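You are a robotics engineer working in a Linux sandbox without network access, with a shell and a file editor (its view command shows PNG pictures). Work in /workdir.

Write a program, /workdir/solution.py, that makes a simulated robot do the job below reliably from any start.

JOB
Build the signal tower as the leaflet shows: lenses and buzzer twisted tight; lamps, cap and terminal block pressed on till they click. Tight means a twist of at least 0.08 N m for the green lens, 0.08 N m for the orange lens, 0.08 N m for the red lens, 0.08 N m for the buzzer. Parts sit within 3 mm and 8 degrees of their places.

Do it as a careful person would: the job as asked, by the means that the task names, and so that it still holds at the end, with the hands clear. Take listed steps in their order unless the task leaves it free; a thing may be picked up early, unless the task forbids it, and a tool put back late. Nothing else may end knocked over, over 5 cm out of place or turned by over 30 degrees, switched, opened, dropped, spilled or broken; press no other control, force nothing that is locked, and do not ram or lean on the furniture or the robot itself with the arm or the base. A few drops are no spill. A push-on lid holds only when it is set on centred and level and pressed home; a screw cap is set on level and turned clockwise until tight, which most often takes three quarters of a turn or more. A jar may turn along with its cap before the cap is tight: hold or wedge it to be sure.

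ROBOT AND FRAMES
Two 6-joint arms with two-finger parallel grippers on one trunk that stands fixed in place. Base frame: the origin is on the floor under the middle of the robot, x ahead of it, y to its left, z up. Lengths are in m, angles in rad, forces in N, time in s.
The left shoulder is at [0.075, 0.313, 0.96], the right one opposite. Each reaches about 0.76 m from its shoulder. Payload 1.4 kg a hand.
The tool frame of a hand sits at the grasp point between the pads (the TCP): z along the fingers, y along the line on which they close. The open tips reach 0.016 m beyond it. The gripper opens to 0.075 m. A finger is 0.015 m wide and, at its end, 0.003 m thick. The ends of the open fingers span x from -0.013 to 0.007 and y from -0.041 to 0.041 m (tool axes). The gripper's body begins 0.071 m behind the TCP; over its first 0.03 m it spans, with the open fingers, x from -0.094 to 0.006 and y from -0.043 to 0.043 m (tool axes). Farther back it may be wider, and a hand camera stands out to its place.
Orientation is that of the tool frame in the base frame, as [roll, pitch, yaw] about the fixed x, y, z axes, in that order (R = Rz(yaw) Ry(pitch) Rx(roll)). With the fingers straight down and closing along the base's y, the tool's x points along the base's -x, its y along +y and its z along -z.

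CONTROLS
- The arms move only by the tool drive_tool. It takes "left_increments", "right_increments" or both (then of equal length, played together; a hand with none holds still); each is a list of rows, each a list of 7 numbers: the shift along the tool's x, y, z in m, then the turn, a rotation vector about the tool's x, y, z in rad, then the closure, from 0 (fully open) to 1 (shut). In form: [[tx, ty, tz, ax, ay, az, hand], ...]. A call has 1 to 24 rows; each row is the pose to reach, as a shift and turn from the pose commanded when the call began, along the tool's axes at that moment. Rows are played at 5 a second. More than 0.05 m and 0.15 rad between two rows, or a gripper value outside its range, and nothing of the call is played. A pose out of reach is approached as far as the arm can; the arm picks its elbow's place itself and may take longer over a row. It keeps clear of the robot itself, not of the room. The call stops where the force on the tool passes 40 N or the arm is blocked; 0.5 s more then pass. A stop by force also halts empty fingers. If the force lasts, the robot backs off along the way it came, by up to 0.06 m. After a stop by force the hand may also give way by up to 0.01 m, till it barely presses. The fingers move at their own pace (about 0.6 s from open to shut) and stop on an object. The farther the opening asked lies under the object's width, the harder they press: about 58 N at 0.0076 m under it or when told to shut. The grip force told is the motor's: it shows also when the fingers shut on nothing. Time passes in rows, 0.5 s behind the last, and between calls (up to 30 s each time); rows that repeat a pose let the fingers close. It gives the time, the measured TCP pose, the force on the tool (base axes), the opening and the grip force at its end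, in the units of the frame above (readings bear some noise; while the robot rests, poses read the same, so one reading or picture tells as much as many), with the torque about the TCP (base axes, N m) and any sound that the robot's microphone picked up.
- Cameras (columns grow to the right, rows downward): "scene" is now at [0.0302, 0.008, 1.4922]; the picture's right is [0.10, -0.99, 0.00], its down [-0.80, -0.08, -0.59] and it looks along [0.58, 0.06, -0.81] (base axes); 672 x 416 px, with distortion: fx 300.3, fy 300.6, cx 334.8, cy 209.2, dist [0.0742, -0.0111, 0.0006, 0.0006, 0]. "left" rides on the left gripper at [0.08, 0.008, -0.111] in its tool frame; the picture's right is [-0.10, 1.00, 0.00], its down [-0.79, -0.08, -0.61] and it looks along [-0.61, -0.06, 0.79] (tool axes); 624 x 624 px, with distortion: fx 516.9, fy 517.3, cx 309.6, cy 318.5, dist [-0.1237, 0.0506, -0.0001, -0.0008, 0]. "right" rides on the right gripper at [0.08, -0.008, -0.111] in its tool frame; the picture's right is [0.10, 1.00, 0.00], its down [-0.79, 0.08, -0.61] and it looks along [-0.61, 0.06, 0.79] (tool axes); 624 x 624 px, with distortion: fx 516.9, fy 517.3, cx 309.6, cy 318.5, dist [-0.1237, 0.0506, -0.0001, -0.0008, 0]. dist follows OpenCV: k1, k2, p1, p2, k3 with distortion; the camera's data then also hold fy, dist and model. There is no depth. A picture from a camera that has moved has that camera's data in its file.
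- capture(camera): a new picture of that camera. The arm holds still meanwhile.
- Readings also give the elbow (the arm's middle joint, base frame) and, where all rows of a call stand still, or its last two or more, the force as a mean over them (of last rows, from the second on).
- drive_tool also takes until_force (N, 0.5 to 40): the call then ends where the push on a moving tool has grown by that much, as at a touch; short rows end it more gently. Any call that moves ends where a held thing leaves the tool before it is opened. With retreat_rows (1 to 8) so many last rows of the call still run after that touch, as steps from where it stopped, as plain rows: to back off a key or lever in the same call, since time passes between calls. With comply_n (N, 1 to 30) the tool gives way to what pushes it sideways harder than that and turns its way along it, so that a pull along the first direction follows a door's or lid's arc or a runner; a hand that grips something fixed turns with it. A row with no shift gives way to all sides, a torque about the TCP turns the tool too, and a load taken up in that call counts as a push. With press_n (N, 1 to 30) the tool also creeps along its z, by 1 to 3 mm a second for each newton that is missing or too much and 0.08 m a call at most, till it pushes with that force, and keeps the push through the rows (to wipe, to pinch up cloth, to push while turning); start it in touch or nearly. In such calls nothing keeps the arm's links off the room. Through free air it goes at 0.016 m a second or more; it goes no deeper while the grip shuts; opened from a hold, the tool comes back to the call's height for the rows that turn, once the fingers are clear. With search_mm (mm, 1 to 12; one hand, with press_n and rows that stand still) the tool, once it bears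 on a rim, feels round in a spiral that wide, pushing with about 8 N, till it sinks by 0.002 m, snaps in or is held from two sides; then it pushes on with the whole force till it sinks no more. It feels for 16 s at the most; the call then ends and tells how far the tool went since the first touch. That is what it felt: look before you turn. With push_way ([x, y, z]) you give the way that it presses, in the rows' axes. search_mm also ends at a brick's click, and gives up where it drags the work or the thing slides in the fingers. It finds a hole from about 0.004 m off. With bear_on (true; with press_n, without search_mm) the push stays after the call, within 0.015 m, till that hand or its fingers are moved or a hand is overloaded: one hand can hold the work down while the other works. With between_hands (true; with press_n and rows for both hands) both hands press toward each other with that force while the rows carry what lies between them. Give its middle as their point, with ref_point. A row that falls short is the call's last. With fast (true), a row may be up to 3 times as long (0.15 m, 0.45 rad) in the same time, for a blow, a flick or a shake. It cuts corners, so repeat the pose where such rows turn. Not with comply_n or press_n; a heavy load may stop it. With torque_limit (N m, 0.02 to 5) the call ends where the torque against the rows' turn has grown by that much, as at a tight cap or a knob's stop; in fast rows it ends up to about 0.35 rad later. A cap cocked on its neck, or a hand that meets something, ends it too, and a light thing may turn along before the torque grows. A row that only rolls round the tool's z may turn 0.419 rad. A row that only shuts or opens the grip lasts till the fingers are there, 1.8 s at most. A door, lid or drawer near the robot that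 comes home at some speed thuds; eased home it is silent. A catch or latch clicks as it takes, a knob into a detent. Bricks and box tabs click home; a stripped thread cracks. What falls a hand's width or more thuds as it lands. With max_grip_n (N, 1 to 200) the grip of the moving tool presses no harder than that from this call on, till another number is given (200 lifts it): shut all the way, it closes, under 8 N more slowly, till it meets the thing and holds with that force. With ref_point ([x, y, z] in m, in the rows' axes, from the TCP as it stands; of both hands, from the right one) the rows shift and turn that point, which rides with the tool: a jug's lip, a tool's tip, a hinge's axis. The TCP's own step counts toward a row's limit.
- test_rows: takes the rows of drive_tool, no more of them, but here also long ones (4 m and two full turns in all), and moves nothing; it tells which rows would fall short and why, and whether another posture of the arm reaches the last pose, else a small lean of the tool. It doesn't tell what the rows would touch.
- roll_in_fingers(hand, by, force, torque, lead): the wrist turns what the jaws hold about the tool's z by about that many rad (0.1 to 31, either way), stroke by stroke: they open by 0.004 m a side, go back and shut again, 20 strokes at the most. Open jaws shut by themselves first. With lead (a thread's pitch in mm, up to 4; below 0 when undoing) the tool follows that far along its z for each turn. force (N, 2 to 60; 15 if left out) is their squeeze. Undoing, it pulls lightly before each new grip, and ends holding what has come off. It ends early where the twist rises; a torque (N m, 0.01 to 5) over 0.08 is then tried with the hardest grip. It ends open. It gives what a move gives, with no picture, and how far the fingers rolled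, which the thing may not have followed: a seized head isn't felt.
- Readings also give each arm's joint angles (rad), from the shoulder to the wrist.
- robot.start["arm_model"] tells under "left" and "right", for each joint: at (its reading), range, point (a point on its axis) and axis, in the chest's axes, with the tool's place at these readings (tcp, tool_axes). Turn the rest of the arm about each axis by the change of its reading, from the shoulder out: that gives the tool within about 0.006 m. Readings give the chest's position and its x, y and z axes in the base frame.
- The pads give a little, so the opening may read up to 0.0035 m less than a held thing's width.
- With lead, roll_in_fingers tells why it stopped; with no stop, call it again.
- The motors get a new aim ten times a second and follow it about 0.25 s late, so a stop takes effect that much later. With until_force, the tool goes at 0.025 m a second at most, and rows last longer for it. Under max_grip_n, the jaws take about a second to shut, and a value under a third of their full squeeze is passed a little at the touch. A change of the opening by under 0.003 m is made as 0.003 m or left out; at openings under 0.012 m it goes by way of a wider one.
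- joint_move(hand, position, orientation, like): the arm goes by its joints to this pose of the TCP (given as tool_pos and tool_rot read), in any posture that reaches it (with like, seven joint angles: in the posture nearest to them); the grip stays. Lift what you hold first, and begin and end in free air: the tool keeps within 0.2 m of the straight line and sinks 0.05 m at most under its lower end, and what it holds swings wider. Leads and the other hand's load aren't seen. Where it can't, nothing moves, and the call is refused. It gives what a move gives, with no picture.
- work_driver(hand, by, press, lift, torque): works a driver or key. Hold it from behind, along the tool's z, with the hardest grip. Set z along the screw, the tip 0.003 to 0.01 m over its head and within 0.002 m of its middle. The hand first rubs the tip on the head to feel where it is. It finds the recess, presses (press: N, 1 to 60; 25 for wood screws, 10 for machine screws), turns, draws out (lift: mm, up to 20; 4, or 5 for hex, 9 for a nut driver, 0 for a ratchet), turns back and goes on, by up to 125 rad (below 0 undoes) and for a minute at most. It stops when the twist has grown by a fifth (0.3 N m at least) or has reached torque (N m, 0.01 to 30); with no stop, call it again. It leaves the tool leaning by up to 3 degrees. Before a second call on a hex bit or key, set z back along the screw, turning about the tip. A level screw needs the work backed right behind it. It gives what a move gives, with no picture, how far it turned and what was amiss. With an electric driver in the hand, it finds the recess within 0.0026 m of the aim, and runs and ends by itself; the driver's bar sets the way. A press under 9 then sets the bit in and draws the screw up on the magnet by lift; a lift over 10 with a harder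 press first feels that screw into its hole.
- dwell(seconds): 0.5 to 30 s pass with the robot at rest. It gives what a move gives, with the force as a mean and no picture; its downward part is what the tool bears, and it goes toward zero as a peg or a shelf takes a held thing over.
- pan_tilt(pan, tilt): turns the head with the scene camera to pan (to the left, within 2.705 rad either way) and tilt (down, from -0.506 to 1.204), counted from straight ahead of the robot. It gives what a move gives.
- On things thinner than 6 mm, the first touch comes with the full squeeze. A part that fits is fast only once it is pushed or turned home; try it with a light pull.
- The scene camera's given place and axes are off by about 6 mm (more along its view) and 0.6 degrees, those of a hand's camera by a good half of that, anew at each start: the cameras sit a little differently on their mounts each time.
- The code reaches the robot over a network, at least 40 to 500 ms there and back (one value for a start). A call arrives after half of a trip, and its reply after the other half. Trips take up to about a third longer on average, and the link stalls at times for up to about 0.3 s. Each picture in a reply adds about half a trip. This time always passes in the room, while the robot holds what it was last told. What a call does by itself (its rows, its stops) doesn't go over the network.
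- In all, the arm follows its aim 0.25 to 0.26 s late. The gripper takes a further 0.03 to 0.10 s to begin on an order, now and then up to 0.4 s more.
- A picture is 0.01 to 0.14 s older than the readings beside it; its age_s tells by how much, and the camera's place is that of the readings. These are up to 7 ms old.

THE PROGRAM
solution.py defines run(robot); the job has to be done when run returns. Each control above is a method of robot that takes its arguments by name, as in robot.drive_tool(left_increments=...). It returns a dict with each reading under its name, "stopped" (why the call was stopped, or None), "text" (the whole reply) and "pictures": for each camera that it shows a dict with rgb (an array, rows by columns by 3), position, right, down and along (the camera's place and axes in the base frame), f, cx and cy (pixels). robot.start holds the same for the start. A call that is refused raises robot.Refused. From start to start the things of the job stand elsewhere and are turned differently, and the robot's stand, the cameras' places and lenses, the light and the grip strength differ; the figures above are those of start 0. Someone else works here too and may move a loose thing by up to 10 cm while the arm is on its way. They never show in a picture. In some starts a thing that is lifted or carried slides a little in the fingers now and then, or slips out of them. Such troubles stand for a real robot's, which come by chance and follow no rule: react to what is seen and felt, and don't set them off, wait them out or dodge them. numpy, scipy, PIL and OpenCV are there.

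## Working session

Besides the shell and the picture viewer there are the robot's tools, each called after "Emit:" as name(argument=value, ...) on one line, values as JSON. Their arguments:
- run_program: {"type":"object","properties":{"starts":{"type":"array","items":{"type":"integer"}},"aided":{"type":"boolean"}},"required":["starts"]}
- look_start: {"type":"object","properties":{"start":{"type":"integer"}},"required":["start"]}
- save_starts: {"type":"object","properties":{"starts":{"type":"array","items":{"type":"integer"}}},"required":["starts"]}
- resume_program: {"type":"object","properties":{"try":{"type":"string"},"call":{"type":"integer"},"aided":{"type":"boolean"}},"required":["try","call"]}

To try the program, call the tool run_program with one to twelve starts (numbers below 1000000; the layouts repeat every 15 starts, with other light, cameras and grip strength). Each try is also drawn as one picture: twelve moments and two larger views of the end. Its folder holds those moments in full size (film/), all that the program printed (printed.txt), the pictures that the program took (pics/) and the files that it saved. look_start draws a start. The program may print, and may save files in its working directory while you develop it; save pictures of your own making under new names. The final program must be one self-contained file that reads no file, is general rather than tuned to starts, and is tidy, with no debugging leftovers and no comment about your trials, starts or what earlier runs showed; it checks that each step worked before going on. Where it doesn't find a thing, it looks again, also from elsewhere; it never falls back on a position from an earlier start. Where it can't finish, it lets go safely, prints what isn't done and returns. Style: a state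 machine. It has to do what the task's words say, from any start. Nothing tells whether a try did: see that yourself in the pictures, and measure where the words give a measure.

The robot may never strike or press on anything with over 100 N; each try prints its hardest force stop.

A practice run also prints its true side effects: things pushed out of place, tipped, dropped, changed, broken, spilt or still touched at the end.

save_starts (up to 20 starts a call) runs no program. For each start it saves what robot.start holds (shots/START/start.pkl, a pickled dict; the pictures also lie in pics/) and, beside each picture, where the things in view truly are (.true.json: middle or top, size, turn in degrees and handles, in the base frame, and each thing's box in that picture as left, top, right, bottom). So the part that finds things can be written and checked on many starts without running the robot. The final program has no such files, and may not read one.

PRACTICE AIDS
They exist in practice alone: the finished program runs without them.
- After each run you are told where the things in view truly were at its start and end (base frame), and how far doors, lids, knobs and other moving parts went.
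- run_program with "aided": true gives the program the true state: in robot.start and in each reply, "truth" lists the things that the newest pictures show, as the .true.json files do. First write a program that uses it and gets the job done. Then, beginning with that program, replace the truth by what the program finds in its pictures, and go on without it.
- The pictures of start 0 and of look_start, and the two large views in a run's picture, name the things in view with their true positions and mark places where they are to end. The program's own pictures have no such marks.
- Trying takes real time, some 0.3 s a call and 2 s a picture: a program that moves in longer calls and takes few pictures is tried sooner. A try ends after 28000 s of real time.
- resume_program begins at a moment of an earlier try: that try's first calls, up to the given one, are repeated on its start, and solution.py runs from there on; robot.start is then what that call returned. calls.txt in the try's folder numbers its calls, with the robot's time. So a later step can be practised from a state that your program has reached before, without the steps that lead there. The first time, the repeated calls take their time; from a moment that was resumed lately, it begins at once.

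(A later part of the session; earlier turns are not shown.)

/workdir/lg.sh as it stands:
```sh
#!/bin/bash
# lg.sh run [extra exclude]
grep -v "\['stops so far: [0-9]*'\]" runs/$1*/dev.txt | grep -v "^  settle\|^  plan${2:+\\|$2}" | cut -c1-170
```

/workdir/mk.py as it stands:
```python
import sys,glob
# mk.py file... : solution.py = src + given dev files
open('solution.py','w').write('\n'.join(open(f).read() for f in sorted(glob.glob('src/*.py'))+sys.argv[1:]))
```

```bash
cd /workdir && for s in 60 63 46; do echo == $s; grep -E "drag|XX|draw_back|!!|## (survey|choose)" runs/027_start$s/dev.txt | cut -c1-150; done
```

```text
== 60
## survey 0 terminal block call 4 foot [0.0 0.0]
## draw_back 0 terminal block call 30 foot [536.8 82.8]
   drag left [539.9 87.5 784.7] [-2.0 1.3 2.5|0.5 0.4 -0.0] [6.0, 0.8, 4.0] [-8.7, -0.8, -3.3] 0.0554
   drag left [543.6 88.5 784.6] [-6.3 -0.1 2.3|0.5 0.8 -0.1] [6.0, 0.6, 4.0] [-10.2, -0.5, -2.7] 0.0554
   drag left [554.2 90.4 784.9] [0.7 0.9 2.6|0.2 -0.2 -0.0] [7.5, 0.7, 4.0] [-9.8, 0.8, -3.8] 0.0554
   drag left [563.0 91.0 785.2] [-1.2 -0.2 2.9|0.3 0.1 -0.2] [7.5, 0.6, 4.0] [-9.9, 0.0, -4.4] 0.0551
   drag left [572.5 91.3 784.9] [-0.5 -0.5 2.6|0.3 0.2 -0.1] [7.5, 0.6, 4.0] [-10.2, 1.0, -3.6] 0.0551
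   drag left [582.0 92.1 784.5] [-0.5 -0.2 2.2|0.1 -0.0 -0.2] [7.5, 0.7, 4.0] [-8.7, -0.7, -3.4] 0.0551
   drag left [593.3 93.3 784.4] [1.4 0.1 2.2|0.2 -0.4 -0.1] [7.5, 0.8, 4.0] [-19.9, 3.7, -3.6] 0.0549
   drag left [604.9 94.6 784.7] [1.6 0.3 2.4|0.2 -0.6 0.1] [7.5, 0.8, 4.0] [-9.8, 0.1, -4.6] 0.0549
## survey 0 terminal block call 52 foot [616.8 92.8]
## choose 0 terminal block call 54 foot [609.1 88.2]
## draw_back 0 terminal block call 54 foot [609.1 88.2]
   drag left [595.2 90.4 781.0] [4.3 -0.9 -1.4|-0.6 -0.9 -0.5] [-5.9, -1.0, 4.0] [8.6, 1.3, 0.5] 0.0554
   drag left [590.4 90.1 781.0] [5.1 1.1 -1.4|-0.5 -0.5 -0.1] [-5.9, -0.9, 4.0] [7.8, 0.3, -1.1] 0.0551
   drag left [579.7 88.9 780.9] [-0.8 0.4 -1.6|-0.2 0.1 -0.1] [-7.4, -1.1, 4.0] [9.5, 0.2, 0.1] 0.0551
   drag left [570.8 87.7 781.0] [1.0 0.4 -1.5|-0.2 0.2 0.1] [-7.4, -1.2, 4.0] [9.6, 1.1, 0.1] 0.0549
   drag left [562.1 86.3 780.9] [1.1 0.3 -1.5|-0.3 0.1 0.2] [-7.4, -1.3, 4.0] [9.2, 0.0, -0.3] 0.0549
   drag left [552.4 85.1 780.8] [0.1 0.5 -1.7|-0.2 0.1 0.2] [-7.4, -1.3, 4.0] [8.6, 0.7, 0.5] 0.0549
   drag left [544.2 83.6 780.8] [1.6 0.5 -1.6|-0.2 0.2 0.5] [-7.3, -1.5, 4.0] [9.6, 0.8, 0.4] 0.0549
## survey 0 terminal block call 75 foot [540.0 80.0]
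## choose 0 terminal block call 77 foot [555.0 80.0]
  !! 122 drive_tool ['heard: snap'] tool [496.1 126.3 790.2] w 0.013
## choose 1 joint ring call 126 foot [554.1 83.1]
== 63
## survey 0 terminal block call 4 foot [0.0 0.0]
## draw_back 0 terminal block call 30 foot [555.6 8.3]
   drag left [554.1 13.6 782.7] [-4.0 0.5 1.5|0.5 0.3 0.2] [5.9, 0.8, 4.0] [-9.0, 0.1, -3.2] 0.0556
   drag left [557.8 14.3 782.7] [-6.3 -0.5 1.5|0.7 0.8 -0.2] [6.0, 0.7, 4.0] [-10.6, 0.4, -1.2] 0.0556
  !! 43 drive_tool ['stopped in row 5 (left hand): the arm was blocked; the commanded pose is now the measured ']
   drag left [565.1 16.5 781.2] [-2.6 1.1 -0.0|0.4 0.5 -0.2] [7.4, 0.9, 4.0] [0.5, 0.5, -0.8] 0.0556
   drag left [575.8 21.9 782.8] [0.8 4.4 1.5|0.5 -0.1 0.6] [7.5, 0.7, 4.0] [-12.7, 3.8, -2.6] 0.0556
  !! 45 drive_tool ['stopped in row 5 (left hand): the arm was blocked; the commanded pose is now the measured ']
   drag left [584.0 23.0 780.7] [-1.8 0.9 -0.6|0.2 -0.0 0.1] [7.5, 0.1, 4.0] [-0.1, 0.4, 0.2] 0.0556
   drag left [596.1 28.0 783.0] [2.1 5.1 1.8|0.5 -0.2 0.9] [7.5, -0.0, 4.0] [-8.9, 0.8, -4.6] 0.0556
  !! 47 drive_tool ['stopped in row 5 (left hand): the arm was blocked; the commanded pose is now the measured ']
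   drag left [604.4 26.0 780.5] [-1.5 -0.4 -0.8|0.4 0.4 0.1] [7.4, -1.2, 4.0] [-0.1, 0.1, 0.9] 0.0556
  !! 48 drive_tool ['stopped in row 8 (left hand): the arm was blocked; the commanded pose is now the measured ']
   drag left [611.8 26.3 780.4] [-2.5 1.7 -0.8|0.4 0.4 0.1] [7.4, -1.0, 4.0] [-0.5, 0.4, 0.0] 0.0555
   drag left [621.3 25.0 782.7] [-0.3 0.8 1.5|0.4 -0.2 0.2] [7.3, -1.6, 4.0] [-10.9, 3.2, -4.7] 0.0555
## survey 0 terminal block call 53 foot [635.6 18.3]
## choose 0 terminal block call 55 foot [622.4 19.5]
## draw_back 0 terminal block call 55 foot [622.4 19.5]
   drag left [612.8 21.0 783.1] [5.0 -0.2 1.6|-0.8 -0.8 0.0] [-5.9, -1.1, 4.0] [11.0, 0.0, -5.0] 0.0556
   drag left [609.0 20.6 783.0] [6.1 1.4 1.4|-0.8 -0.8 0.5] [-5.9, -1.0, 4.0] [10.4, 0.8, -4.5] 0.0556
   drag left [603.6 20.1 782.8] [4.4 1.2 1.2|-0.6 -0.5 0.5] [-7.4, -1.3, 4.0] [8.1, 2.4, -0.3] 0.0556
   drag left [598.5 19.3 782.8] [4.7 1.1 1.2|-0.6 -0.4 0.7] [-7.4, -1.4, 4.0] [9.3, 0.3, -0.5] 0.0556
   drag left [593.1 18.7 782.7] [4.4 1.2 1.2|-0.6 -0.4 0.7] [-7.4, -1.4, 4.0] [9.6, 0.9, -0.4] 0.0556
   drag left [587.5 17.7 782.9] [4.2 0.9 1.3|-0.5 -0.3 0.7] [-7.4, -1.4, 4.0] [9.6, 1.6, 0.1] 0.0556
   drag left [581.7 16.9 783.7] [4.1 1.2 2.2|-0.6 -0.6 0.6] [-7.4, -1.4, 4.0] [17.4, -4.3, -0.6] 0.0556
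   drag left [576.1 15.9 782.9] [4.2 1.0 1.3|-0.6 -0.5 0.7] [-7.3, -1.5, 4.0] [8.8, 1.8, -0.2] 0.0556
   drag left [570.0 14.8 783.2] [3.6 1.0 1.6|-0.5 -0.4 0.8] [-7.3, -1.6, 4.0] [9.6, 1.0, 0.4] 0.0556
   drag left [563.6 13.8 783.1] [3.4 1.2 1.5|-0.5 -0.4 0.9] [-7.3, -1.7, 4.0] [8.5, 1.3, -0.9] 0.0556
   drag left [558.1 12.4 783.8] [4.2 1.1 2.2|-0.6 -0.5 0.8] [-7.3, -1.8, 4.0] [14.0, -2.7, -0.2] 0.0556
   drag left [553.4 11.7 783.5] [5.0 1.7 2.0|-0.6 -0.5 0.8] [-7.3, -1.9, 4.0] [11.3, 1.0, 0.2] 0.0556
## survey 0 terminal block call 81 foot [555.5 6.3]
## choose 0 terminal block call 83 foot [563.0 8.9]
  !! 126 drive_tool ['heard: snap'] tool [603.8 -23.3 788.2] w 0.013
## choose 1 joint ring call 130 foot [563.3 11.9]
== 46
## survey 0 terminal block call 4 foot [0.0 0.0]
## draw_back 0 terminal block call 30 foot [528.1 91.7]
   drag left [531.8 97.1 783.8] [-1.8 2.5 1.3|0.3 -0.2 0.3] [6.0, 0.8, 4.0] [-11.5, 1.5, -3.7] 0.0554
   drag left [537.0 98.0 783.6] [-4.8 -0.0 1.1|0.7 0.8 0.1] [6.0, 0.5, 4.0] [-9.7, -0.3, -3.5] 0.055
   drag left [540.4 98.4 783.7] [-6.5 -0.4 1.3|0.6 0.8 0.0] [6.0, 0.5, 4.0] [-9.4, 0.6, -1.9] 0.055
   drag left [551.0 100.0 783.9] [0.6 0.7 1.5|0.2 -0.4 -0.0] [7.5, 0.6, 4.0] [-9.5, -1.3, -4.8] 0.055
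   drag left [561.5 100.7 783.8] [0.6 0.1 1.4|0.1 -0.4 -0.0] [7.5, 0.5, 4.0] [-9.1, -0.1, -4.1] 0.055
   drag left [572.1 101.4 783.7] [0.6 -0.0 1.2|0.0 -0.6 -0.1] [7.5, 0.5, 4.0] [-8.5, -0.5, -4.7] 0.055
   drag left [583.2 102.4 783.9] [1.1 0.3 1.4|-0.0 -0.7 -0.0] [7.5, 0.5, 4.0] [-9.3, 0.7, -4.6] 0.055
   drag left [595.3 103.5 783.7] [2.1 0.5 1.3|-0.0 -0.7 0.1] [7.5, 0.5, 4.0] [-15.8, 2.9, -4.0] 0.055
## survey 0 terminal block call 52 foot [608.1 101.7]
## choose 0 terminal block call 54 foot [596.4 101.9]
## draw_back 0 terminal block call 54 foot [596.4 101.9]
  XX draw_back 0 terminal block Setback("the tower isn't where it was")
## survey 0 terminal block call 60 foot [596.4 101.9]
## choose 0 terminal block call 62 foot [507.2 89.8]
  !! 88 drive_tool ['heard: snap'] tool [469.9 32.1 787.1] w 0.033
## choose 1 joint ring call 92 foot [507.4 87.7]
```

```bash
cd /workdir && python3 mk.py devrun.py
```

```text
(no output)
```

Emit:
run_program(starts=[72,73,74,75,76,77,78,79,80,81,82,83])

```text
start 72: the program ran to its end; ended at 1269 s after 565 calls; force stops 0; side effects: none; picture: runs/028_start72/film.png
truly, at the start (base frame, m): tower foot middle [0.477, 0.096, 0.765], turned -41.0 degrees; joint ring middle [0.485, -0.115, 0.769], turned -109.0 degrees; joint ring middle [0.427, -0.281, 0.769], turned -109.0 degrees; joint ring middle [0.561, -0.141, 0.769], turned -109.0 degrees; joint ring middle [0.503, -0.307, 0.769], turned -109.0 degrees; green lamp middle [0.468, 0.518, 0.774], turned -95.0 degrees; green lens middle [0.618, 0.329, 0.781], turned -95.0 degrees; orange lamp middle [0.453, 0.342, 0.774], turned -95.0 degrees; orange lens middle [0.54, 0.423, 0.781], turned -95.0 degrees; red lamp middle [0.461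, 0.43, 0.774], turned -95.0 degrees; red lens middle [0.632, 0.504, 0.781], turned -95.0 degrees; buzzer middle [0.641, -0.169, 0.776], turned -109.0 degrees; tower cap middle [0.584, -0.335, 0.767], turned -109.0 degrees; terminal block middle [0.456, -0.198, 0.765], turned -109.0 degrees; tower parts board middle [0.54, 0.423, 0.75], turned -95.0 degrees; tower fittings board middle [0.532, -0.224, 0.753], turned -109.0 degrees
truly, at the end (base frame, m): tower foot middle [0.477, 0.096, 0.765], turned -41.0 degrees; joint ring middle [0.476, 0.096, 0.857], turned -48.0 degrees; joint ring middle [0.477, 0.096, 0.82], turned -103.0 degrees; joint ring middle [0.477, 0.097, 0.894], turned -48.0 degrees; green lens middle [0.477, 0.096, 0.807], turned 55.0 degrees; orange lens middle [0.477, 0.096, 0.844], turned 43.0 degrees; red lamp middle [0.476, 0.096, 0.879], turned -140.0 degrees; red lens middle [0.477, 0.096, 0.881], turned 38.0 degrees; buzzer middle [0.477, 0.096, 0.913], turned 101.0 degrees; tower cap middle [0.477, 0.096, 0.93], turned -61.0 degrees; terminal block middle [0.493, 0.036, 0.768], turned -41.0 degrees; tower fittings board middle [0.532, -0.224, 0.753], turned -109.0 degrees; tower parts board middle [0.54, 0.423, 0.75], turned -95.0 degrees
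The tower is built.

start 73: the program ran to its end; ended at 1248 s after 568 calls; force stops 0; side effects: none; picture: runs/028_start73/film.png
truly, at the start (base frame, m): tower foot middle [0.57, 0.03, 0.765], turned 36.0 degrees; joint ring middle [0.464, -0.145, 0.769], turned -113.0 degrees; joint ring middle [0.394, -0.306, 0.769], turned -113.0 degrees; joint ring middle [0.538, -0.177, 0.769], turned -113.0 degrees; joint ring middle [0.468, -0.338, 0.769], turned -113.0 degrees; green lamp middle [0.421, 0.371, 0.774], turned -79.0 degrees; green lens middle [0.617, 0.231, 0.781], turned -79.0 degrees; orange lamp middle [0.455, 0.199, 0.774], turned -79.0 degrees; orange lens middle [0.517, 0.3, 0.781], turned -79.0 degrees; red lamp middle [0.438, 0.285, 0.774], turned -79.0 degrees; red lens middle [0.583, 0.403, 0.781], turned -79.0 degrees; buzzer middle [0.615, -0.21, 0.776], turned -113.0 degrees; tower cap middle [0.545, -0.372, 0.767], turned -113.0 degrees; terminal block middle [0.429, -0.225, 0.765], turned -113.0 degrees; tower parts board middle [0.517, 0.3, 0.75], turned -79.0 degrees; tower fittings board middle [0.502, -0.257, 0.753], turned -113.0 degrees
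truly, at the end (base frame, m): tower foot middle [0.568, 0.031, 0.765], turned 32.0 degrees; joint ring middle [0.568, 0.031, 0.782], turned -116.0 degrees; joint ring middle [0.569, 0.031, 0.857], turned -58.0 degrees; joint ring middle [0.568, 0.031, 0.82], turned -116.0 degrees; joint ring middle [0.568, 0.031, 0.894], turned -59.0 degrees; green lens middle [0.568, 0.031, 0.807], turned 76.0 degrees; orange lens middle [0.568, 0.031, 0.844], turned 69.0 degrees; red lamp middle [0.568, 0.031, 0.879], turned -108.0 degrees; red lens middle [0.568, 0.031, 0.881], turned 60.0 degrees; buzzer middle [0.568, 0.031, 0.913], turned 88.0 degrees; tower cap middle [0.568, 0.031, 0.93], turned -72.0 degrees; terminal block middle [0.63, 0.03, 0.768], turned -147.0 degrees; tower fittings board middle [0.502, -0.257, 0.753], turned -113.0 degrees; tower parts board middle [0.517, 0.3, 0.75], turned -79.0 degrees
terminal block: it isn't home
The tower is built.

start 74: the program ran to its end; ended at 1547 s after 643 calls; force stops 0; side effects: none; picture: runs/028_start74/film.png
truly, at the start (base frame, m): tower foot middle [0.488, 0.16, 0.765], turned 161.0 degrees; joint ring middle [0.334, -0.022, 0.769], turned -89.0 degrees; joint ring middle [0.337, -0.197, 0.769], turned -89.0 degrees; joint ring middle [0.414, -0.02, 0.769], turned -89.0 degrees; joint ring middle [0.417, -0.196, 0.769], turned -89.0 degrees; green lamp middle [0.365, 0.51, 0.774], turned -84.0 degrees; green lens middle [0.548, 0.353, 0.781], turned -84.0 degrees; orange lamp middle [0.384, 0.335, 0.774], turned -84.0 degrees; orange lens middle [0.454, 0.431, 0.781], turned -84.0 degrees; red lamp middle [0.374, 0.422, 0.774], turned -84.0 degrees; red lens middle [0.529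, 0.528, 0.781], turned -84.0 degrees; buzzer middle [0.499, -0.018, 0.776], turned -89.0 degrees; tower cap middle [0.502, -0.194, 0.767], turned -89.0 degrees; terminal block middle [0.335, -0.109, 0.765], turned -89.0 degrees; tower fittings board middle [0.415, -0.108, 0.753], turned -89.0 degrees; tower parts board middle [0.454, 0.431, 0.75], turned -84.0 degrees
truly, at the end (base frame, m): tower foot middle [0.488, 0.16, 0.765], turned 160.0 degrees; joint ring middle [0.487, 0.16, 0.82], turned -52.0 degrees; joint ring middle [0.487, 0.16, 0.857], turned -51.0 degrees; joint ring middle [0.487, 0.16, 0.782], turned -53.0 degrees; joint ring middle [0.487, 0.16, 0.894], turned -52.0 degrees; green lens middle [0.488, 0.16, 0.807], turned 71.0 degrees; orange lens middle [0.488, 0.16, 0.844], turned 61.0 degrees; red lens middle [0.488, 0.16, 0.881], turned 52.0 degrees; buzzer middle [0.488, 0.16, 0.913], turned 108.0 degrees; tower cap middle [0.488, 0.16, 0.93], turned -56.0 degrees; terminal block middle [0.451, 0.21, 0.768], turned -20.0 degrees; tower parts board middle [0.454, 0.431, 0.75], turned -84.0 degrees; tower fittings board middle [0.415, -0.108, 0.753], turned -89.0 degrees
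terminal block: it isn't home
terminal block: it isn't home
orange lens: it isn't where it was
joint ring: it isn't where it was
joint ring: it isn't where it was
joint ring: the fingers didn't shut on it
joint ring: it isn't where it was
The tower is built.

start 75: the program ran to its end; ended at 1291 s after 559 calls; force stops 0; side effects: none; picture: runs/028_start75/film.png
truly, at the start (base frame, m): tower foot middle [0.528, 0.088, 0.765], turned 159.0 degrees; joint ring middle [0.44, -0.107, 0.769], turned -76.0 degrees; joint ring middle [0.483, -0.278, 0.769], turned -76.0 degrees; joint ring middle [0.517, -0.088, 0.769], turned -76.0 degrees; joint ring middle [0.561, -0.258, 0.769], turned -76.0 degrees; green lamp middle [0.474, 0.488, 0.774], turned -84.0 degrees; green lens middle [0.656, 0.33, 0.781], turned -84.0 degrees; orange lamp middle [0.492, 0.313, 0.774], turned -84.0 degrees; orange lens middle [0.563, 0.409, 0.781], turned -84.0 degrees; red lamp middle [0.483, 0.4, 0.774], turned -84.0 degrees; red lens middle [0.638, 0.505, 0.781], turned -84.0 degrees; buzzer middle [0.6, -0.067, 0.776], turned -76.0 degrees; tower cap middle [0.643, -0.238, 0.767], turned -76.0 degrees; terminal block middle [0.461, -0.192, 0.765], turned -76.0 degrees; tower parts board middle [0.563, 0.409, 0.75], turned -84.0 degrees; tower fittings board middle [0.539, -0.173, 0.753], turned -76.0 degrees
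truly, at the end (base frame, m): tower foot middle [0.467, 0.1, 0.765], turned 156.0 degrees; joint ring middle [0.468, 0.1, 0.82], turned -61.0 degrees; joint ring middle [0.468, 0.099, 0.894], turned -45.0 degrees; joint ring middle [0.467, 0.099, 0.782], turned -48.0 degrees; joint ring middle [0.468, 0.099, 0.857], turned -45.0 degrees; green lens middle [0.467, 0.1, 0.807], turned 64.0 degrees; orange lens middle [0.467, 0.1, 0.844], turned 56.0 degrees; red lamp middle [0.467, 0.1, 0.879], turned -125.0 degrees; red lens middle [0.467, 0.1, 0.881], turned 49.0 degrees; buzzer middle [0.467, 0.1, 0.913], turned 125.0 degrees; tower cap middle [0.467, 0.1, 0.93], turned -38.0 degrees; terminal block middle [0.433, 0.152, 0.768], turned -23.0 degrees; tower parts board middle [0.563, 0.409, 0.75], turned -84.0 degrees; tower fittings board middle [0.539, -0.173, 0.753], turned -76.0 degrees
terminal block: the tower isn't where it was
red lens: it isn't home
cap: it isn't where it was
The tower is built.

start 76: the program ran to its end; ended at 1214 s after 554 calls; force stops 0; side effects: none; picture: runs/028_start76/film.png
truly, at the start (base frame, m): tower foot middle [0.527, 0.091, 0.765], turned -75.0 degrees; joint ring middle [0.362, -0.21, 0.769], turned -63.0 degrees; joint ring middle [0.441, -0.367, 0.769], turned -63.0 degrees; joint ring middle [0.433, -0.174, 0.769], turned -63.0 degrees; joint ring middle [0.512, -0.331, 0.769], turned -63.0 degrees; green lamp middle [0.384, 0.463, 0.774], turned -91.0 degrees; green lens middle [0.546, 0.285, 0.781], turned -91.0 degrees; orange lamp middle [0.381, 0.287, 0.774], turned -91.0 degrees; orange lens middle [0.462, 0.374, 0.781], turned -91.0 degrees; red lamp middle [0.382, 0.375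, 0.774], turned -91.0 degrees; red lens middle [0.549, 0.46, 0.781], turned -91.0 degrees; buzzer middle [0.509, -0.136, 0.776], turned -63.0 degrees; tower cap middle [0.588, -0.293, 0.767], turned -63.0 degrees; terminal block middle [0.401, -0.288, 0.765], turned -63.0 degrees; tower parts board middle [0.462, 0.374, 0.75], turned -91.0 degrees; tower fittings board middle [0.473, -0.252, 0.753], turned -63.0 degrees
truly, at the end (base frame, m): tower foot middle [0.527, 0.091, 0.765], turned -76.0 degrees; joint ring middle [0.527, 0.091, 0.82], turned -25.0 degrees; joint ring middle [0.527, 0.091, 0.894], turned 6.0 degrees; joint ring middle [0.527, 0.091, 0.857], turned 6.0 degrees; green lens middle [0.527, 0.091, 0.807], turned 67.0 degrees; orange lens middle [0.527, 0.091, 0.844], turned 55.0 degrees; red lens middle [0.527, 0.091, 0.881], turned 47.0 degrees; buzzer middle [0.527, 0.091, 0.913], turned 137.0 degrees; tower cap middle [0.527, 0.091, 0.93], turned -23.0 degrees; terminal block middle [0.507, 0.032, 0.768], turned -76.0 degrees; tower fittings board middle [0.473, -0.252, 0.753], turned -63.0 degrees; tower parts board middle [0.462, 0.374, 0.75], turned -91.0 degrees
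The tower is built.

start 77: the program ran to its end; ended at 1150 s after 571 calls; force stops 0; side effects: none; picture: runs/028_start77/film.png
truly, at the start (base frame, m): tower foot middle [0.506, 0.043, 0.765], turned -104.0 degrees; joint ring middle [0.382, -0.191, 0.769], turned -74.0 degrees; joint ring middle [0.429, -0.36, 0.769], turned -74.0 degrees; joint ring middle [0.46, -0.169, 0.769], turned -74.0 degrees; joint ring middle [0.506, -0.339, 0.769], turned -74.0 degrees; green lamp middle [0.382, 0.385, 0.774], turned -91.0 degrees; green lens middle [0.545, 0.206, 0.781], turned -91.0 degrees; orange lamp middle [0.38, 0.209, 0.774], turned -91.0 degrees; orange lens middle [0.461, 0.295, 0.781], turned -91.0 degrees; red lamp middle [0.381, 0.297, 0.774], turned -91.0 degrees; red lens middle [0.547, 0.382, 0.781], turned -91.0 degrees; buzzer middle [0.541, -0.146, 0.776], turned -74.0 degrees; tower cap middle [0.588, -0.316, 0.767], turned -74.0 degrees; terminal block middle [0.406, -0.275, 0.765], turned -74.0 degrees; tower parts board middle [0.461, 0.295, 0.75], turned -91.0 degrees; tower fittings board middle [0.483, -0.254, 0.753], turned -74.0 degrees
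truly, at the end (base frame, m): tower foot middle [0.506, 0.043, 0.765], turned -105.0 degrees; joint ring middle [0.506, 0.043, 0.82], turned -53.0 degrees; joint ring middle [0.505, 0.043, 0.894], turned -54.0 degrees; joint ring middle [0.505, 0.042, 0.782], turned -54.0 degrees; joint ring middle [0.505, 0.043, 0.857], turned -54.0 degrees; green lens middle [0.506, 0.043, 0.807], turned 70.0 degrees; orange lens middle [0.506, 0.043, 0.844], turned 61.0 degrees; red lamp middle [0.505, 0.043, 0.879], turned -119.0 degrees; red lens middle [0.506, 0.043, 0.881], turned 50.0 degrees; buzzer middle [0.506, 0.043, 0.913], turned 125.0 degrees; tower cap middle [0.506, 0.043, 0.93], turned -35.0 degrees; terminal block middle [0.46, 0.001, 0.768], turned -105.0 degrees; tower fittings board middle [0.483, -0.254, 0.753], turned -74.0 degrees; tower parts board middle [0.461, 0.295, 0.75], turned -91.0 degrees
The tower is built.

start 78: the program ran to its end; ended at 1157 s after 559 calls; force stops 0; side effects: none; picture: runs/028_start78/film.png
truly, at the start (base frame, m): tower foot middle [0.555, 0.013, 0.765], turned -5.0 degrees; joint ring middle [0.363, -0.243, 0.769], turned -66.0 degrees; joint ring middle [0.433, -0.404, 0.769], turned -66.0 degrees; joint ring middle [0.436, -0.211, 0.769], turned -66.0 degrees; joint ring middle [0.506, -0.373, 0.769], turned -66.0 degrees; green lamp middle [0.463, 0.366, 0.774], turned -85.0 degrees; green lens middle [0.641, 0.204, 0.781], turned -85.0 degrees; orange lamp middle [0.477, 0.19, 0.774], turned -85.0 degrees; orange lens middle [0.549, 0.285, 0.781], turned -85.0 degrees; red lamp middle [0.47, 0.278, 0.774], turned -85.0 degrees; red lens middle [0.627, 0.379, 0.781], turned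 -85.0 degrees; buzzer middle [0.514, -0.177, 0.776], turned -66.0 degrees; tower cap middle [0.584, -0.338, 0.767], turned -66.0 degrees; terminal block middle [0.398, -0.324, 0.765], turned -66.0 degrees; tower fittings board middle [0.471, -0.292, 0.753], turned -66.0 degrees; tower parts board middle [0.549, 0.285, 0.75], turned -85.0 degrees
truly, at the end (base frame, m): tower foot middle [0.488, -0.011, 0.765], turned 0.0 degrees; joint ring middle [0.488, -0.011, 0.82], turned -56.0 degrees; joint ring middle [0.487, -0.011, 0.894], turned 0.0 degrees; joint ring middle [0.488, -0.011, 0.782], turned -57.0 degrees; joint ring middle [0.487, -0.011, 0.857], turned 0.0 degrees; green lens middle [0.488, -0.011, 0.807], turned 67.0 degrees; orange lens middle [0.488, -0.011, 0.844], turned 61.0 degrees; red lamp middle [0.488, -0.011, 0.879], turned -118.0 degrees; red lens middle [0.488, -0.011, 0.881], turned 51.0 degrees; buzzer middle [0.488, -0.011, 0.913], turned 132.0 degrees; tower cap middle [0.488, -0.011, 0.93], turned -29.0 degrees; terminal block middle [0.54, -0.045, 0.768], turned 1.0 degrees; tower fittings board middle [0.471, -0.292, 0.753], turned -66.0 degrees; tower parts board middle [0.549, 0.285, 0.75], turned -85.0 degrees
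truly, parts that move: degreaser spray bottle trigger turns from 0 (shut) to 20 (open) degrees: -0 at the start, -0 to -0 on the way, -0 at the end
terminal block: the tower isn't where it was
The tower is built.

start 79: the program ran to its end; ended at 1276 s after 546 calls; force stops 0; side effects: none; picture: runs/028_start79/film.png
truly, at the start (base frame, m): tower foot middle [0.422, 0.141, 0.765], turned 67.0 degrees; joint ring middle [0.407, -0.098, 0.769], turned -107.0 degrees; joint ring middle [0.356, -0.266, 0.769], turned -107.0 degrees; joint ring middle [0.483, -0.121, 0.769], turned -107.0 degrees; joint ring middle [0.433, -0.289, 0.769], turned -107.0 degrees; green lamp middle [0.397, 0.518, 0.774], turned -97.0 degrees; green lens middle [0.54, 0.324, 0.781], turned -97.0 degrees; orange lamp middle [0.376, 0.344, 0.774], turned -97.0 degrees; orange lens middle [0.466, 0.421, 0.781], turned -97.0 degrees; red lamp middle [0.386, 0.431, 0.774], turned -97.0 degrees; red lens middle [0.561, 0.498, 0.781], turned -97.0 degrees; buzzer middle [0.565, -0.145, 0.776], turned -107.0 degrees; tower cap middle [0.514, -0.314, 0.767], turned -107.0 degrees; terminal block middle [0.382, -0.182, 0.765], turned -107.0 degrees; tower fittings board middle [0.458, -0.205, 0.753], turned -107.0 degrees; tower parts board middle [0.466, 0.421, 0.75], turned -97.0 degrees
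truly, at the end (base frame, m): tower foot middle [0.421, 0.143, 0.765], turned 64.0 degrees; joint ring middle [0.421, 0.143, 0.782], turned -97.0 degrees; joint ring middle [0.42, 0.142, 0.857], turned -34.0 degrees; joint ring middle [0.421, 0.142, 0.82], turned -95.0 degrees; joint ring middle [0.42, 0.142, 0.894], turned -39.0 degrees; green lens middle [0.421, 0.143, 0.807], turned 53.0 degrees; orange lens middle [0.421, 0.143, 0.844], turned 37.0 degrees; red lamp middle [0.421, 0.143, 0.879], turned -144.0 degrees; red lens middle [0.421, 0.143, 0.881], turned 31.0 degrees; buzzer middle [0.421, 0.143, 0.913], turned 107.0 degrees; tower cap middle [0.421, 0.143, 0.93], turned -54.0 degrees; terminal block middle [0.474, 0.175, 0.768], turned -114.0 degrees; tower fittings board middle [0.458, -0.205, 0.753], turned -107.0 degrees; tower parts board middle [0.466, 0.421, 0.75], turned -97.0 degrees
green lens: it isn't home
The tower is built.

start 80: the program ran to its end; ended at 1109 s after 523 calls; force stops 0; side effects: none; picture: runs/028_start80/film.png
truly, at the start (base frame, m): tower foot middle [0.502, 0.197, 0.765], turned 89.0 degrees; joint ring middle [0.355, 0.052, 0.769], turned -99.0 degrees; joint ring middle [0.327, -0.122, 0.769], turned -99.0 degrees; joint ring middle [0.434, 0.039, 0.769], turned -99.0 degrees; joint ring middle [0.406, -0.134, 0.769], turned -99.0 degrees; green lamp middle [0.418, 0.546, 0.774], turned -89.0 degrees; green lens middle [0.585, 0.371, 0.781], turned -89.0 degrees; orange lamp middle [0.42, 0.37, 0.774], turned -89.0 degrees; orange lens middle [0.499, 0.458, 0.781], turned -89.0 degrees; red lamp middle [0.419, 0.458, 0.774], turned -89.0 degrees; red lens middle [0.583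, 0.547, 0.781], turned -89.0 degrees; buzzer middle [0.518, 0.026, 0.776], turned -99.0 degrees; tower cap middle [0.49, -0.148, 0.767], turned -99.0 degrees; terminal block middle [0.341, -0.035, 0.765], turned -99.0 degrees; tower fittings board middle [0.42, -0.048, 0.753], turned -99.0 degrees; tower parts board middle [0.499, 0.458, 0.75], turned -89.0 degrees
truly, at the end (base frame, m): tower foot middle [0.501, 0.197, 0.765], turned 86.0 degrees; joint ring middle [0.501, 0.197, 0.82], turned -49.0 degrees; joint ring middle [0.501, 0.197, 0.894], turned -48.0 degrees; joint ring middle [0.501, 0.197, 0.782], turned -105.0 degrees; joint ring middle [0.501, 0.198, 0.857], turned -48.0 degrees; green lens middle [0.501, 0.197, 0.807], turned 61.0 degrees; orange lens middle [0.501, 0.197, 0.844], turned 59.0 degrees; red lens middle [0.501, 0.197, 0.881], turned 50.0 degrees; buzzer middle [0.501, 0.197, 0.913], turned 98.0 degrees; tower cap middle [0.501, 0.197, 0.93], turned -69.0 degrees; terminal block middle [0.538, 0.247, 0.768], turned -94.0 degrees; tower parts board middle [0.499, 0.458, 0.75], turned -89.0 degrees; tower fittings board middle [0.42, -0.048, 0.753], turned -99.0 degrees
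The tower is built.

start 81: the program ran to its end; ended at 1121 s after 543 calls; force stops 0; side effects: none; picture: runs/028_start81/film.png
truly, at the start (base frame, m): tower foot middle [0.521, 0.022, 0.765], turned 3.0 degrees; joint ring middle [0.415, -0.26, 0.769], turned -76.0 degrees; joint ring middle [0.459, -0.431, 0.769], turned -76.0 degrees; joint ring middle [0.493, -0.24, 0.769], turned -76.0 degrees; joint ring middle [0.537, -0.411, 0.769], turned -76.0 degrees; green lamp middle [0.453, 0.415, 0.774], turned -102.0 degrees; green lens middle [0.576, 0.207, 0.781], turned -102.0 degrees; orange lamp middle [0.415, 0.243, 0.774], turned -102.0 degrees; orange lens middle [0.512, 0.311, 0.781], turned -102.0 degrees; red lamp middle [0.434, 0.329, 0.774], turned -102.0 degrees; red lens middle [0.614, 0.379, 0.781], turned -102.0 degrees; buzzer middle [0.575, -0.219, 0.776], turned -76.0 degrees; tower cap middle [0.619, -0.39, 0.767], turned -76.0 degrees; terminal block middle [0.437, -0.345, 0.765], turned -76.0 degrees; tower parts board middle [0.512, 0.311, 0.75], turned -102.0 degrees; tower fittings board middle [0.515, -0.325, 0.753], turned -76.0 degrees
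truly, at the end (base frame, m): tower foot middle [0.521, 0.023, 0.765], turned 2.0 degrees; joint ring middle [0.52, 0.022, 0.82], turned -57.0 degrees; joint ring middle [0.52, 0.022, 0.894], turned -1.0 degrees; joint ring middle [0.52, 0.023, 0.782], turned -58.0 degrees; joint ring middle [0.521, 0.023, 0.857], turned 0.0 degrees; green lens middle [0.521, 0.023, 0.807], turned 56.0 degrees; orange lens middle [0.521, 0.023, 0.844], turned 45.0 degrees; red lamp middle [0.521, 0.023, 0.879], turned -137.0 degrees; red lens middle [0.521, 0.023, 0.881], turned 39.0 degrees; buzzer middle [0.521, 0.023, 0.913], turned 133.0 degrees; tower cap middle [0.521, 0.023, 0.93], turned -32.0 degrees; terminal block middle [0.574, -0.01, 0.768], turned 2.0 degrees; tower fittings board middle [0.515, -0.325, 0.753], turned -76.0 degrees; tower parts board middle [0.512, 0.311, 0.75], turned -102.0 degrees
The tower is built.

start 82: the program ran to its end; ended at 1258 s after 549 calls; force stops 0; side effects: none; picture: runs/028_start82/film.png
truly, at the start (base frame, m): tower foot middle [0.522, 0.024, 0.765], turned -128.0 degrees; joint ring middle [0.451, -0.171, 0.769], turned -94.0 degrees; joint ring middle [0.439, -0.347, 0.769], turned -94.0 degrees; joint ring middle [0.531, -0.177, 0.769], turned -94.0 degrees; joint ring middle [0.518, -0.352, 0.769], turned -94.0 degrees; green lamp middle [0.426, 0.4, 0.774], turned -71.0 degrees; green lens middle [0.639, 0.287, 0.781], turned -71.0 degrees; orange lamp middle [0.483, 0.233, 0.774], turned -71.0 degrees; orange lens middle [0.53, 0.343, 0.781], turned -71.0 degrees; red lamp middle [0.455, 0.317, 0.774], turned -71.0 degrees; red lens middle [0.582, 0.453, 0.781], turned -71.0 degrees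; buzzer middle [0.616, -0.183, 0.776], turned -94.0 degrees; tower cap middle [0.604, -0.358, 0.767], turned -94.0 degrees; terminal block middle [0.445, -0.259, 0.765], turned -94.0 degrees; tower parts board middle [0.53, 0.343, 0.75], turned -71.0 degrees; tower fittings board middle [0.525, -0.265, 0.753], turned -94.0 degrees
truly, at the end (base frame, m): tower foot middle [0.521, 0.025, 0.765], turned -130.0 degrees; joint ring middle [0.521, 0.025, 0.82], turned -55.0 degrees; joint ring middle [0.521, 0.025, 0.894], turned -54.0 degrees; joint ring middle [0.521, 0.025, 0.857], turned -53.0 degrees; green lens middle [0.521, 0.025, 0.807], turned 68.0 degrees; orange lens middle [0.521, 0.025, 0.844], turned 73.0 degrees; red lamp middle [0.521, 0.025, 0.879], turned -105.0 degrees; red lens middle [0.521, 0.025, 0.881], turned 62.0 degrees; buzzer middle [0.521, 0.025, 0.913], turned 112.0 degrees; tower cap middle [0.521, 0.025, 0.93], turned -53.0 degrees; terminal block middle [0.462, 0.007, 0.768], turned -130.0 degrees; tower fittings board middle [0.525, -0.265, 0.753], turned -94.0 degrees; tower parts board middle [0.53, 0.343, 0.75], turned -71.0 degrees
The tower is built.

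start 83: the program ran to its end; ended at 1245 s after 565 calls; force stops 0; side effects: none; picture: runs/028_start83/film.png
truly, at the start (base frame, m): tower foot middle [0.471, 0.026, 0.765], turned -178.0 degrees; joint ring middle [0.313, -0.171, 0.769], turned -87.0 degrees; joint ring middle [0.323, -0.347, 0.769], turned -87.0 degrees; joint ring middle [0.393, -0.166, 0.769], turned -87.0 degrees; joint ring middle [0.403, -0.342, 0.769], turned -87.0 degrees; green lamp middle [0.326, 0.44, 0.774], turned -72.0 degrees; orange lamp middle [0.38, 0.273, 0.774], turned -72.0 degrees; orange lens middle [0.429, 0.381, 0.781], turned -72.0 degrees; red lamp middle [0.353, 0.356, 0.774], turned -72.0 degrees; red lens middle [0.482, 0.491, 0.781], turned -72.0 degrees; buzzer middle [0.477, -0.161, 0.776], turned -87.0 degrees; tower cap middle [0.488, -0.337, 0.767], turned -87.0 degrees; terminal block middle [0.318, -0.259, 0.765], turned -87.0 degrees; tower fittings board middle [0.398, -0.254, 0.753], turned -87.0 degrees; tower parts board middle [0.429, 0.381, 0.75], turned -72.0 degrees
truly, at the end (base frame, m): tower foot middle [0.471, 0.027, 0.765], turned -179.0 degrees; joint ring middle [0.471, 0.027, 0.82], turned -50.0 degrees; joint ring middle [0.47, 0.027, 0.894], turned -41.0 degrees; joint ring middle [0.47, 0.027, 0.782], turned -52.0 degrees; joint ring middle [0.47, 0.026, 0.857], turned -50.0 degrees; green lens middle [0.471, 0.027, 0.807], turned 68.0 degrees; orange lens middle [0.471, 0.027, 0.844], turned 61.0 degrees; red lamp middle [0.47, 0.027, 0.879], turned -118.0 degrees; red lens middle [0.471, 0.027, 0.881], turned 49.0 degrees; buzzer middle [0.471, 0.027, 0.913], turned 113.0 degrees; tower cap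 middle [0.471, 0.027, 0.93], turned -44.0 degrees; terminal block middle [0.418, 0.06, 0.768], turned 1.0 degrees; tower fittings board middle [0.398, -0.254, 0.753], turned -87.0 degrees; tower parts board middle [0.429, 0.381, 0.75], turned -72.0 degrees
The tower is built.
```

```bash
cd /workdir && grep -n "XX" runs/028_start74/dev.txt | cut -c1-120; ./lg.sh 028_start74 | awk '/## choose 10/{f=1} f{print} /## bring 10/{exit}' | head -90
```

```text
249:  XX approach 6 orange lens Setback("it isn't where it was")
294:  XX approach 7 joint ring Setback("it isn't where it was")
303:  XX approach 7 joint ring Setback("it isn't where it was")
322:  XX take 7 joint ring Setback("the fingers didn't shut on it")
425:  XX approach 10 joint ring Setback("it isn't where it was")
## choose 10 joint ring call 511 foot [493.2 162.7]
## approach 10 joint ring call 511 foot [493.2 162.7]
  fit 149 see_part [10.3 3.4 1.7|-1.4 -4.3 0.0] sup 0.00 sc 0.00 n 315 0.6s
  fit 150 see_part [56.2 2.7 15.0|20.6 -5.8 0.1] sup 0.00 sc 0.04 n 164 0.8s
  XX approach 10 joint ring Setback("it isn't where it was")
## recover 10 joint ring call 517 foot [493.2 162.7]
## survey 10 joint ring call 519 foot [493.2 162.7]
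  scene pic 91
## choose 10 joint ring call 521 foot [494.5 162.1]
## approach 10 joint ring call 521 foot [494.5 162.1]
  fit 151 see_part [5.4 -1.4 1.1|-0.4 0.6 -0.0] sup 0.87 sc 0.67 n 315 1.0s
  fit 152 approach [-0.0 -0.3 -0.4|0.7 0.7 91.8] sup 0.84 sc 0.52 n 167 1.6s
  fit 153 see_part [-1.7 -1.0 -0.2|-0.2 0.6 0.0] sup 0.88 sc 0.63 n 357 0.4s
## take 10 joint ring call 527 foot [494.5 162.1]
  fit 154 see_part [-0.2 0.6 -1.6|0.1 0.7 0.0] sup 0.86 sc 0.60 n 403 0.5s
    take [-67.9 -354.0 -105.0|0.2 0.3 -36.4] F [1.6, -3.0, -0.6] Tz -0.02 w 0.0545 14.3
## bring 10 joint ring call 535 foot [494.5 162.1]
```

```bash
cd /workdir && sed -n '243,345p' runs/028_start74/dev.txt | grep -v "^  settle" | cut -c1-150; cat fv.py | head -30
```

```text
  fit 96 check [0.4 -0.2 0.7|0.1 1.0 -0.0] sup 0.85 sc 0.62 n 247 0.5s
## choose 6 orange lens call 262 foot [492.0 163.6]
  plan left 0.35 0.323 -0.306 part [458.0 433.2 803.0] 0
## approach 6 orange lens call 262 foot [492.0 163.6]
  fit 97 see_part [10.4 -17.1 16.4|-2.5 -7.5 -0.0] sup 0.05 sc 0.04 n 341 1.0s
  fit 98 see_part [19.2 26.7 -4.5|-3.8 12.0 -0.0] sup 0.00 sc 0.03 n 252 0.9s
  XX approach 6 orange lens Setback("it isn't where it was")
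## recover 6 orange lens call 267 foot [492.0 163.6]
## survey 6 orange lens call 269 foot [492.0 163.6]
  scene pic 56
## choose 6 orange lens call 271 foot [491.6 162.8]
  plan left 0.35 0.124 -0.308 part [521.7 357.6 803.0] 0
## approach 6 orange lens call 271 foot [491.6 162.8]
  fit 99 see_part [-0.7 1.3 -0.4|0.4 0.2 -0.0] sup 0.94 sc 0.45 n 379 1.2s
  plan left 0.35 0.124 -0.308 part [521.2 358.8 802.7] -0.00013
## take 6 orange lens call 273 foot [491.6 162.8]
  fit 100 see_part [-0.1 -0.2 -0.7|0.5 0.2 -0.0] sup 0.93 sc 0.43 n 478 0.6s
    take [27.4 195.5 -41.2|0.0 0.4 24.8] F [6.9, 1.4, -2.7] Tz -0.02 w 0.0551 15
## bring 6 orange lens call 282 foot [491.6 162.8]
  fit 101 see_held [-0.3 0.1 -0.5|0.3 0.1 -0.0] sup 0.85 sc 0.38 n 561 0.4s
  fit 102 see_held [-0.3 0.1 -0.5|0.3 0.1 -0.0] sup 0.85 sc 0.38 n 560 0.7s
  fit 103 see_tower [0.8 0.9 1.3|-0.2 0.2 0.0] sup 0.89 sc 0.61 n 902 2.7s
## line_up 6 orange lens call 286 foot [492.2 163.7]
  fit 104 see_held [-1.5 0.7 -0.2|-0.5 0.0 0.0] sup 0.89 sc 0.41 n 551 0.4s
  fit 105 see_held [-1.5 0.7 -0.2|-0.5 0.0 0.0] sup 0.90 sc 0.41 n 563 0.7s
  fit 106 see_tower [-0.3 -0.1 -0.0|-0.2 0.1 -0.0] sup 0.81 sc 0.56 n 884 1.4s
  fit 107 see_held [-0.0 0.0 0.0|-0.0 0.0 0.0] sup 0.88 sc 0.42 n 544 0.4s
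  fit 108 see_held [-0.0 0.0 0.0|-0.0 0.0 0.0] sup 0.88 sc 0.42 n 544 0.7s
  fit 109 see_tower [-0.1 -0.2 0.5|-0.1 0.1 0.0] sup 0.82 sc 0.57 n 904 1.3s
    line_up [-0.4 -0.3 7.4|0.1 0.4 -0.1] F [2.2, -0.5, -0.1] Tz 0.01 w 0.0545 13.2
## seat 6 orange lens call 295 foot [491.9 163.5]
    seat [0.0 -0.4 1.6|-0.0 0.3 -0.1] F [3.0, -0.9, 3.3] Tz -0.02 w 0.0545 13
## twist 6 orange lens call 297 foot [491.9 163.5]
    stroke [0.0 -0.3 2.8|-0.4 -0.3 -22.5] F [-1.5, 0.5, 4.2] Tz 0.05 w 0.0548 11.5
    stroke [-0.4 0.2 0.2|0.2 0.1 -22.2] F [3.2, -1.5, 3.1] Tz 0.05 w 0.0548 6.1
    stroke [0.2 -0.7 0.2|-0.1 0.0 -22.7] F [-0.9, 1.2, 5.5] Tz 0.07 w 0.0548 10.7
    stroke [0.4 -0.3 2.9|-0.3 -0.3 -21.9] F [4.3, -3.5, 4.3] Tz 0.23 w 0.0548 11.3
    stroke [1.1 -0.3 0.6|-0.3 -0.2 -7.3] F [0.1, -1.0, 0.2] Tz 0.38 w 0.0554 8.9
    stroke [1.3 -1.1 0.6|-0.4 -0.1 -7.4] F [1.2, -0.7, 0.9] Tz 0.35 w 0.0554 10.2
## release 6 orange lens call 327 foot [491.9 163.5]
## check 6 orange lens call 330 foot [491.9 163.5]
  fit 110 check [0.3 -0.4 0.9|-0.0 0.1 0.0] sup 0.94 sc 0.62 n 449 0.5s
## choose 7 joint ring call 331 foot [491.9 163.5]
  plan right 0.7 0.282 0.821 part [425.4 -194.1 772.0] 0
## approach 7 joint ring call 331 foot [491.9 163.5]
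  fit 111 see_part [-45.5 12.7 25.1|1.6 0.3 0.0] sup 0.07 sc 0.09 n 393 0.6s
  fit 112 see_part [-41.7 14.3 22.5|1.9 2.5 -0.0] sup 0.17 sc 0.13 n 313 0.8s
  XX approach 7 joint ring Setback("it isn't where it was")
## recover 7 joint ring call 338 foot [491.9 163.5]
## survey 7 joint ring call 340 foot [491.9 163.5]
  scene pic 65
## choose 7 joint ring call 342 foot [495.1 161.8]
  plan right 0.7 0.282 0.815 part [425.4 -194.1 772.0] 0
## approach 7 joint ring call 342 foot [495.1 161.8]
  fit 113 see_part [-46.2 12.4 25.4|1.6 1.1 0.0] sup 0.07 sc 0.09 n 393 0.7s
  fit 114 see_part [-47.5 16.1 19.0|5.8 -8.2 -0.0] sup 0.42 sc 0.27 n 312 0.8s
  XX approach 7 joint ring Setback("it isn't where it was")
## recover 7 joint ring call 347 foot [495.1 161.8]
## survey 7 joint ring call 349 foot [495.1 161.8]
  scene pic 68
## choose 7 joint ring call 351 foot [492.4 164.5]
  plan right 0.7 0.0381 0.821 part [380.9 -204.9 772.0] 0
## approach 7 joint ring call 351 foot [492.4 164.5]
  !! 353 drive_tool ['right hand out of reach, approached as far as the arm can: row 12 (row 12: the arm would m'] tool [343.7 -217.3 925.5] w 0.0749
  fit 115 see_part [-8.5 23.2 34.7|2.6 -2.3 0.0] sup 0.61 sc 0.31 n 350 0.9s
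  fit 116 approach [-0.8 -0.8 -0.7|-3.9 -3.9 90.3] sup 0.74 sc 0.48 n 185 1.4s
  !! 356 drive_tool ['right hand out of reach, approached as far as the arm can: row 2 (row 2: the arm would mee'] tool [344.2 -190.6 841.9] w 0.0749
  fit 117 see_part [-7.6 2.0 2.3|1.0 -2.3 -0.0] sup 0.85 sc 0.65 n 377 0.5s
  plan right 0.75 0.00961 0.821 part [365.7 -193.7 773.1] 1.6
## take 7 joint ring call 357 foot [492.4 164.5]
  fit 118 see_part [1.0 0.2 0.2|0.7 -1.7 -0.0] sup 0.84 sc 0.63 n 418 0.6s
  !! 362 drive_tool ['right hand out of reach, approached as far as the arm can: row 4 (row 4: the arm would mee'] tool [361.7 -191.0 804.0] w 0.0749
  !! 363 drive_tool ['right hand out of reach, approached as far as the arm can: row 2 (row 2: the arm would mee'] tool [359.3 -192.0 799.1] w 0.0749
  !! 364 drive_tool ['right hand out of reach, approached as far as the arm can: row 2 (row 2: the arm would mee'] tool [359.3 -192.0 799.0] w 0.0749
  XX take 7 joint ring Setback("the fingers didn't shut on it")
## recover 7 joint ring call 369 foot [492.4 164.5]
## survey 7 joint ring call 372 foot [492.4 164.5]
  scene pic 72
## choose 7 joint ring call 374 foot [495.1 162.1]
  plan left 0.6 -0.757 -0.307 part [380.1 -205.9 772.0] 0
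## approach 7 joint ring call 374 foot [495.1 162.1]
  fit 119 see_part [-33.8 10.5 2.6|-0.6 0.7 0.0] sup 0.79 sc 0.56 n 366 0.7s
  fit 120 approach [-0.1 -0.2 -0.2|-0.5 -1.1 -87.7] sup 0.66 sc 0.39 n 206 1.5s
  fit 121 see_part [-0.1 0.0 -0.7|-0.2 0.8 -0.0] sup 0.82 sc 0.57 n 358 0.4s
  plan left 0.45 -0.93 -0.307 part [348.5 -194.5 772.3] -1.53
## take 7 joint ring call 380 foot [495.1 162.1]
  fit 122 see_part [-1.4 -0.1 -1.1|0.1 0.7 0.0] sup 0.81 sc 0.55 n 414 0.5s
    take [-147.6 -356.6 -67.0|0.3 0.4 -35.7] F [0.0, 0.3, -0.9] Tz 0.01 w 0.0545 11.8
## bring 7 joint ring call 389 foot [495.1 162.1]
  fit 123 see_held [0.8 -0.3 0.4|-0.3 0.3 -0.0] sup 0.83 sc 0.65 n 405 0.4s
  fit 124 see_held [0.8 -0.3 0.4|-0.3 0.3 -0.0] sup 0.83 sc 0.65 n 405 0.6s
  fit 125 see_tower [-2.4 2.2 0.9|0.2 -0.0 -0.0] sup 0.85 sc 0.62 n 929 2.4s
## line_up 7 joint ring call 393 foot [493.0 164.0]
  fit 126 see_held [0.1 -0.0 -0.1|0.0 -0.0 0.0] sup 0.87 sc 0.62 n 392 0.3s
  fit 127 see_held [0.2 -0.1 -0.1|-0.0 -0.1 0.0] sup 0.87 sc 0.62 n 417 0.5s
"""fv.py run fit... : overlays; also helpers"""
from dv import *
def getfit(run,n):
    run=glob.glob(f'runs/{run}*')[0] if not run.startswith('runs') else run
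    F=pickle.load(open(run+'/fits.pkl','rb'))[n]
    pics=[p[:-4] for p in sorted(glob.glob(run+'/pics/*.png'),key=lambda p:int(os.path.basename(p).split('_')[0])) if not os.path.basename(p).startswith('000')]
    v=View(load(pics[F['pic']-1]),F['cam']); v.covers=[(Shape(**s),p) for s,p in F['covers']]
    return v,Shape(**F['shape']),F
if __name__=='__main__':
    items=[]
    for n in sys.argv[2:]:
        v,s,F=getfit(sys.argv[1],int(n)); items.append((v,[(s,F['place'])],'%s %s %.2f'%(n,F['who'],F['support'])))
    overlay(items,size=int(os.environ.get('S',380)),cols=int(os.environ.get('C',4)))
```

```bash
cd /workdir && C=4 python3 fv.py 028_start74 111 112 114 149; grep -h "out of reach" runs/*/dev.txt | grep "!!" | cut -c1-140 | sed 's/!! [0-9]*//' | sort | uniq -c | sort -rn | head; grep -l "out of reach, appr" runs/*/dev.txt; sed -n '330,366p' runs/028_start74/calls.txt | cut -c1-250
```

```text
      1    drive_tool ['right hand out of reach, approached as far as the arm can: row 4 (row 4: the arm would mee'] tool [361.7 -191.0 804.0]
      1    drive_tool ['right hand out of reach, approached as far as the arm can: row 2 (row 2: the arm would mee'] tool [359.3 -192.0 799.1]
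      1    drive_tool ['right hand out of reach, approached as far as the arm can: row 2 (row 2: the arm would mee'] tool [359.3 -192.0 799.0]
      1    drive_tool ['right hand out of reach, approached as far as the arm can: row 2 (row 2: the arm would mee'] tool [344.2 -190.6 841.9]
      1    drive_tool ['right hand out of reach, approached as far as the arm can: row 12 (row 12: the arm would m'] tool [343.7 -217.3 925.5]
      1    drive_tool ['left hand out of reach, approached as far as the arm can: row 19 (row 19: the arm would me'] tool [296.9 294.0 991.1] w
      1    drive_tool ['left hand out of reach, approached as far as the arm can: row 1 (row 1: the arm would meet'] tool [213.3 203.8 871.2] w
runs/023_start58/dev.txt
runs/028_start74/dev.txt
330 758.8 s drive_tool
331 759.1 s capture
332 763.4 s drive_tool
333 764.9 s joint_move
334 770.6 s drive_tool
335 773.9 s drive_tool
336 774.2 s capture
337 780.0 s drive_tool
338 780.2 s capture
339 783.6 s drive_tool
340 785.3 s joint_move
341 786.6 s pan_tilt
342 786.9 s capture
343 806.1 s drive_tool
344 809.1 s drive_tool
345 809.6 s capture
346 815.5 s drive_tool
347 815.8 s capture
348 819.1 s drive_tool
349 820.8 s joint_move
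350 822.2 s pan_tilt
351 822.5 s capture
352 841.5 s drive_tool
353 844.7 s drive_tool
354 845.0 s capture
355 855.5 s drive_tool
356 856.7 s drive_tool
357 857.0 s capture
358 859.3 s drive_tool
359 861.8 s drive_tool
360 862.1 s capture
361 865.3 s drive_tool
362 866.9 s drive_tool
363 868.1 s drive_tool
364 869.4 s drive_tool
365 870.8 s drive_tool
366 872.6 s drive_tool
```

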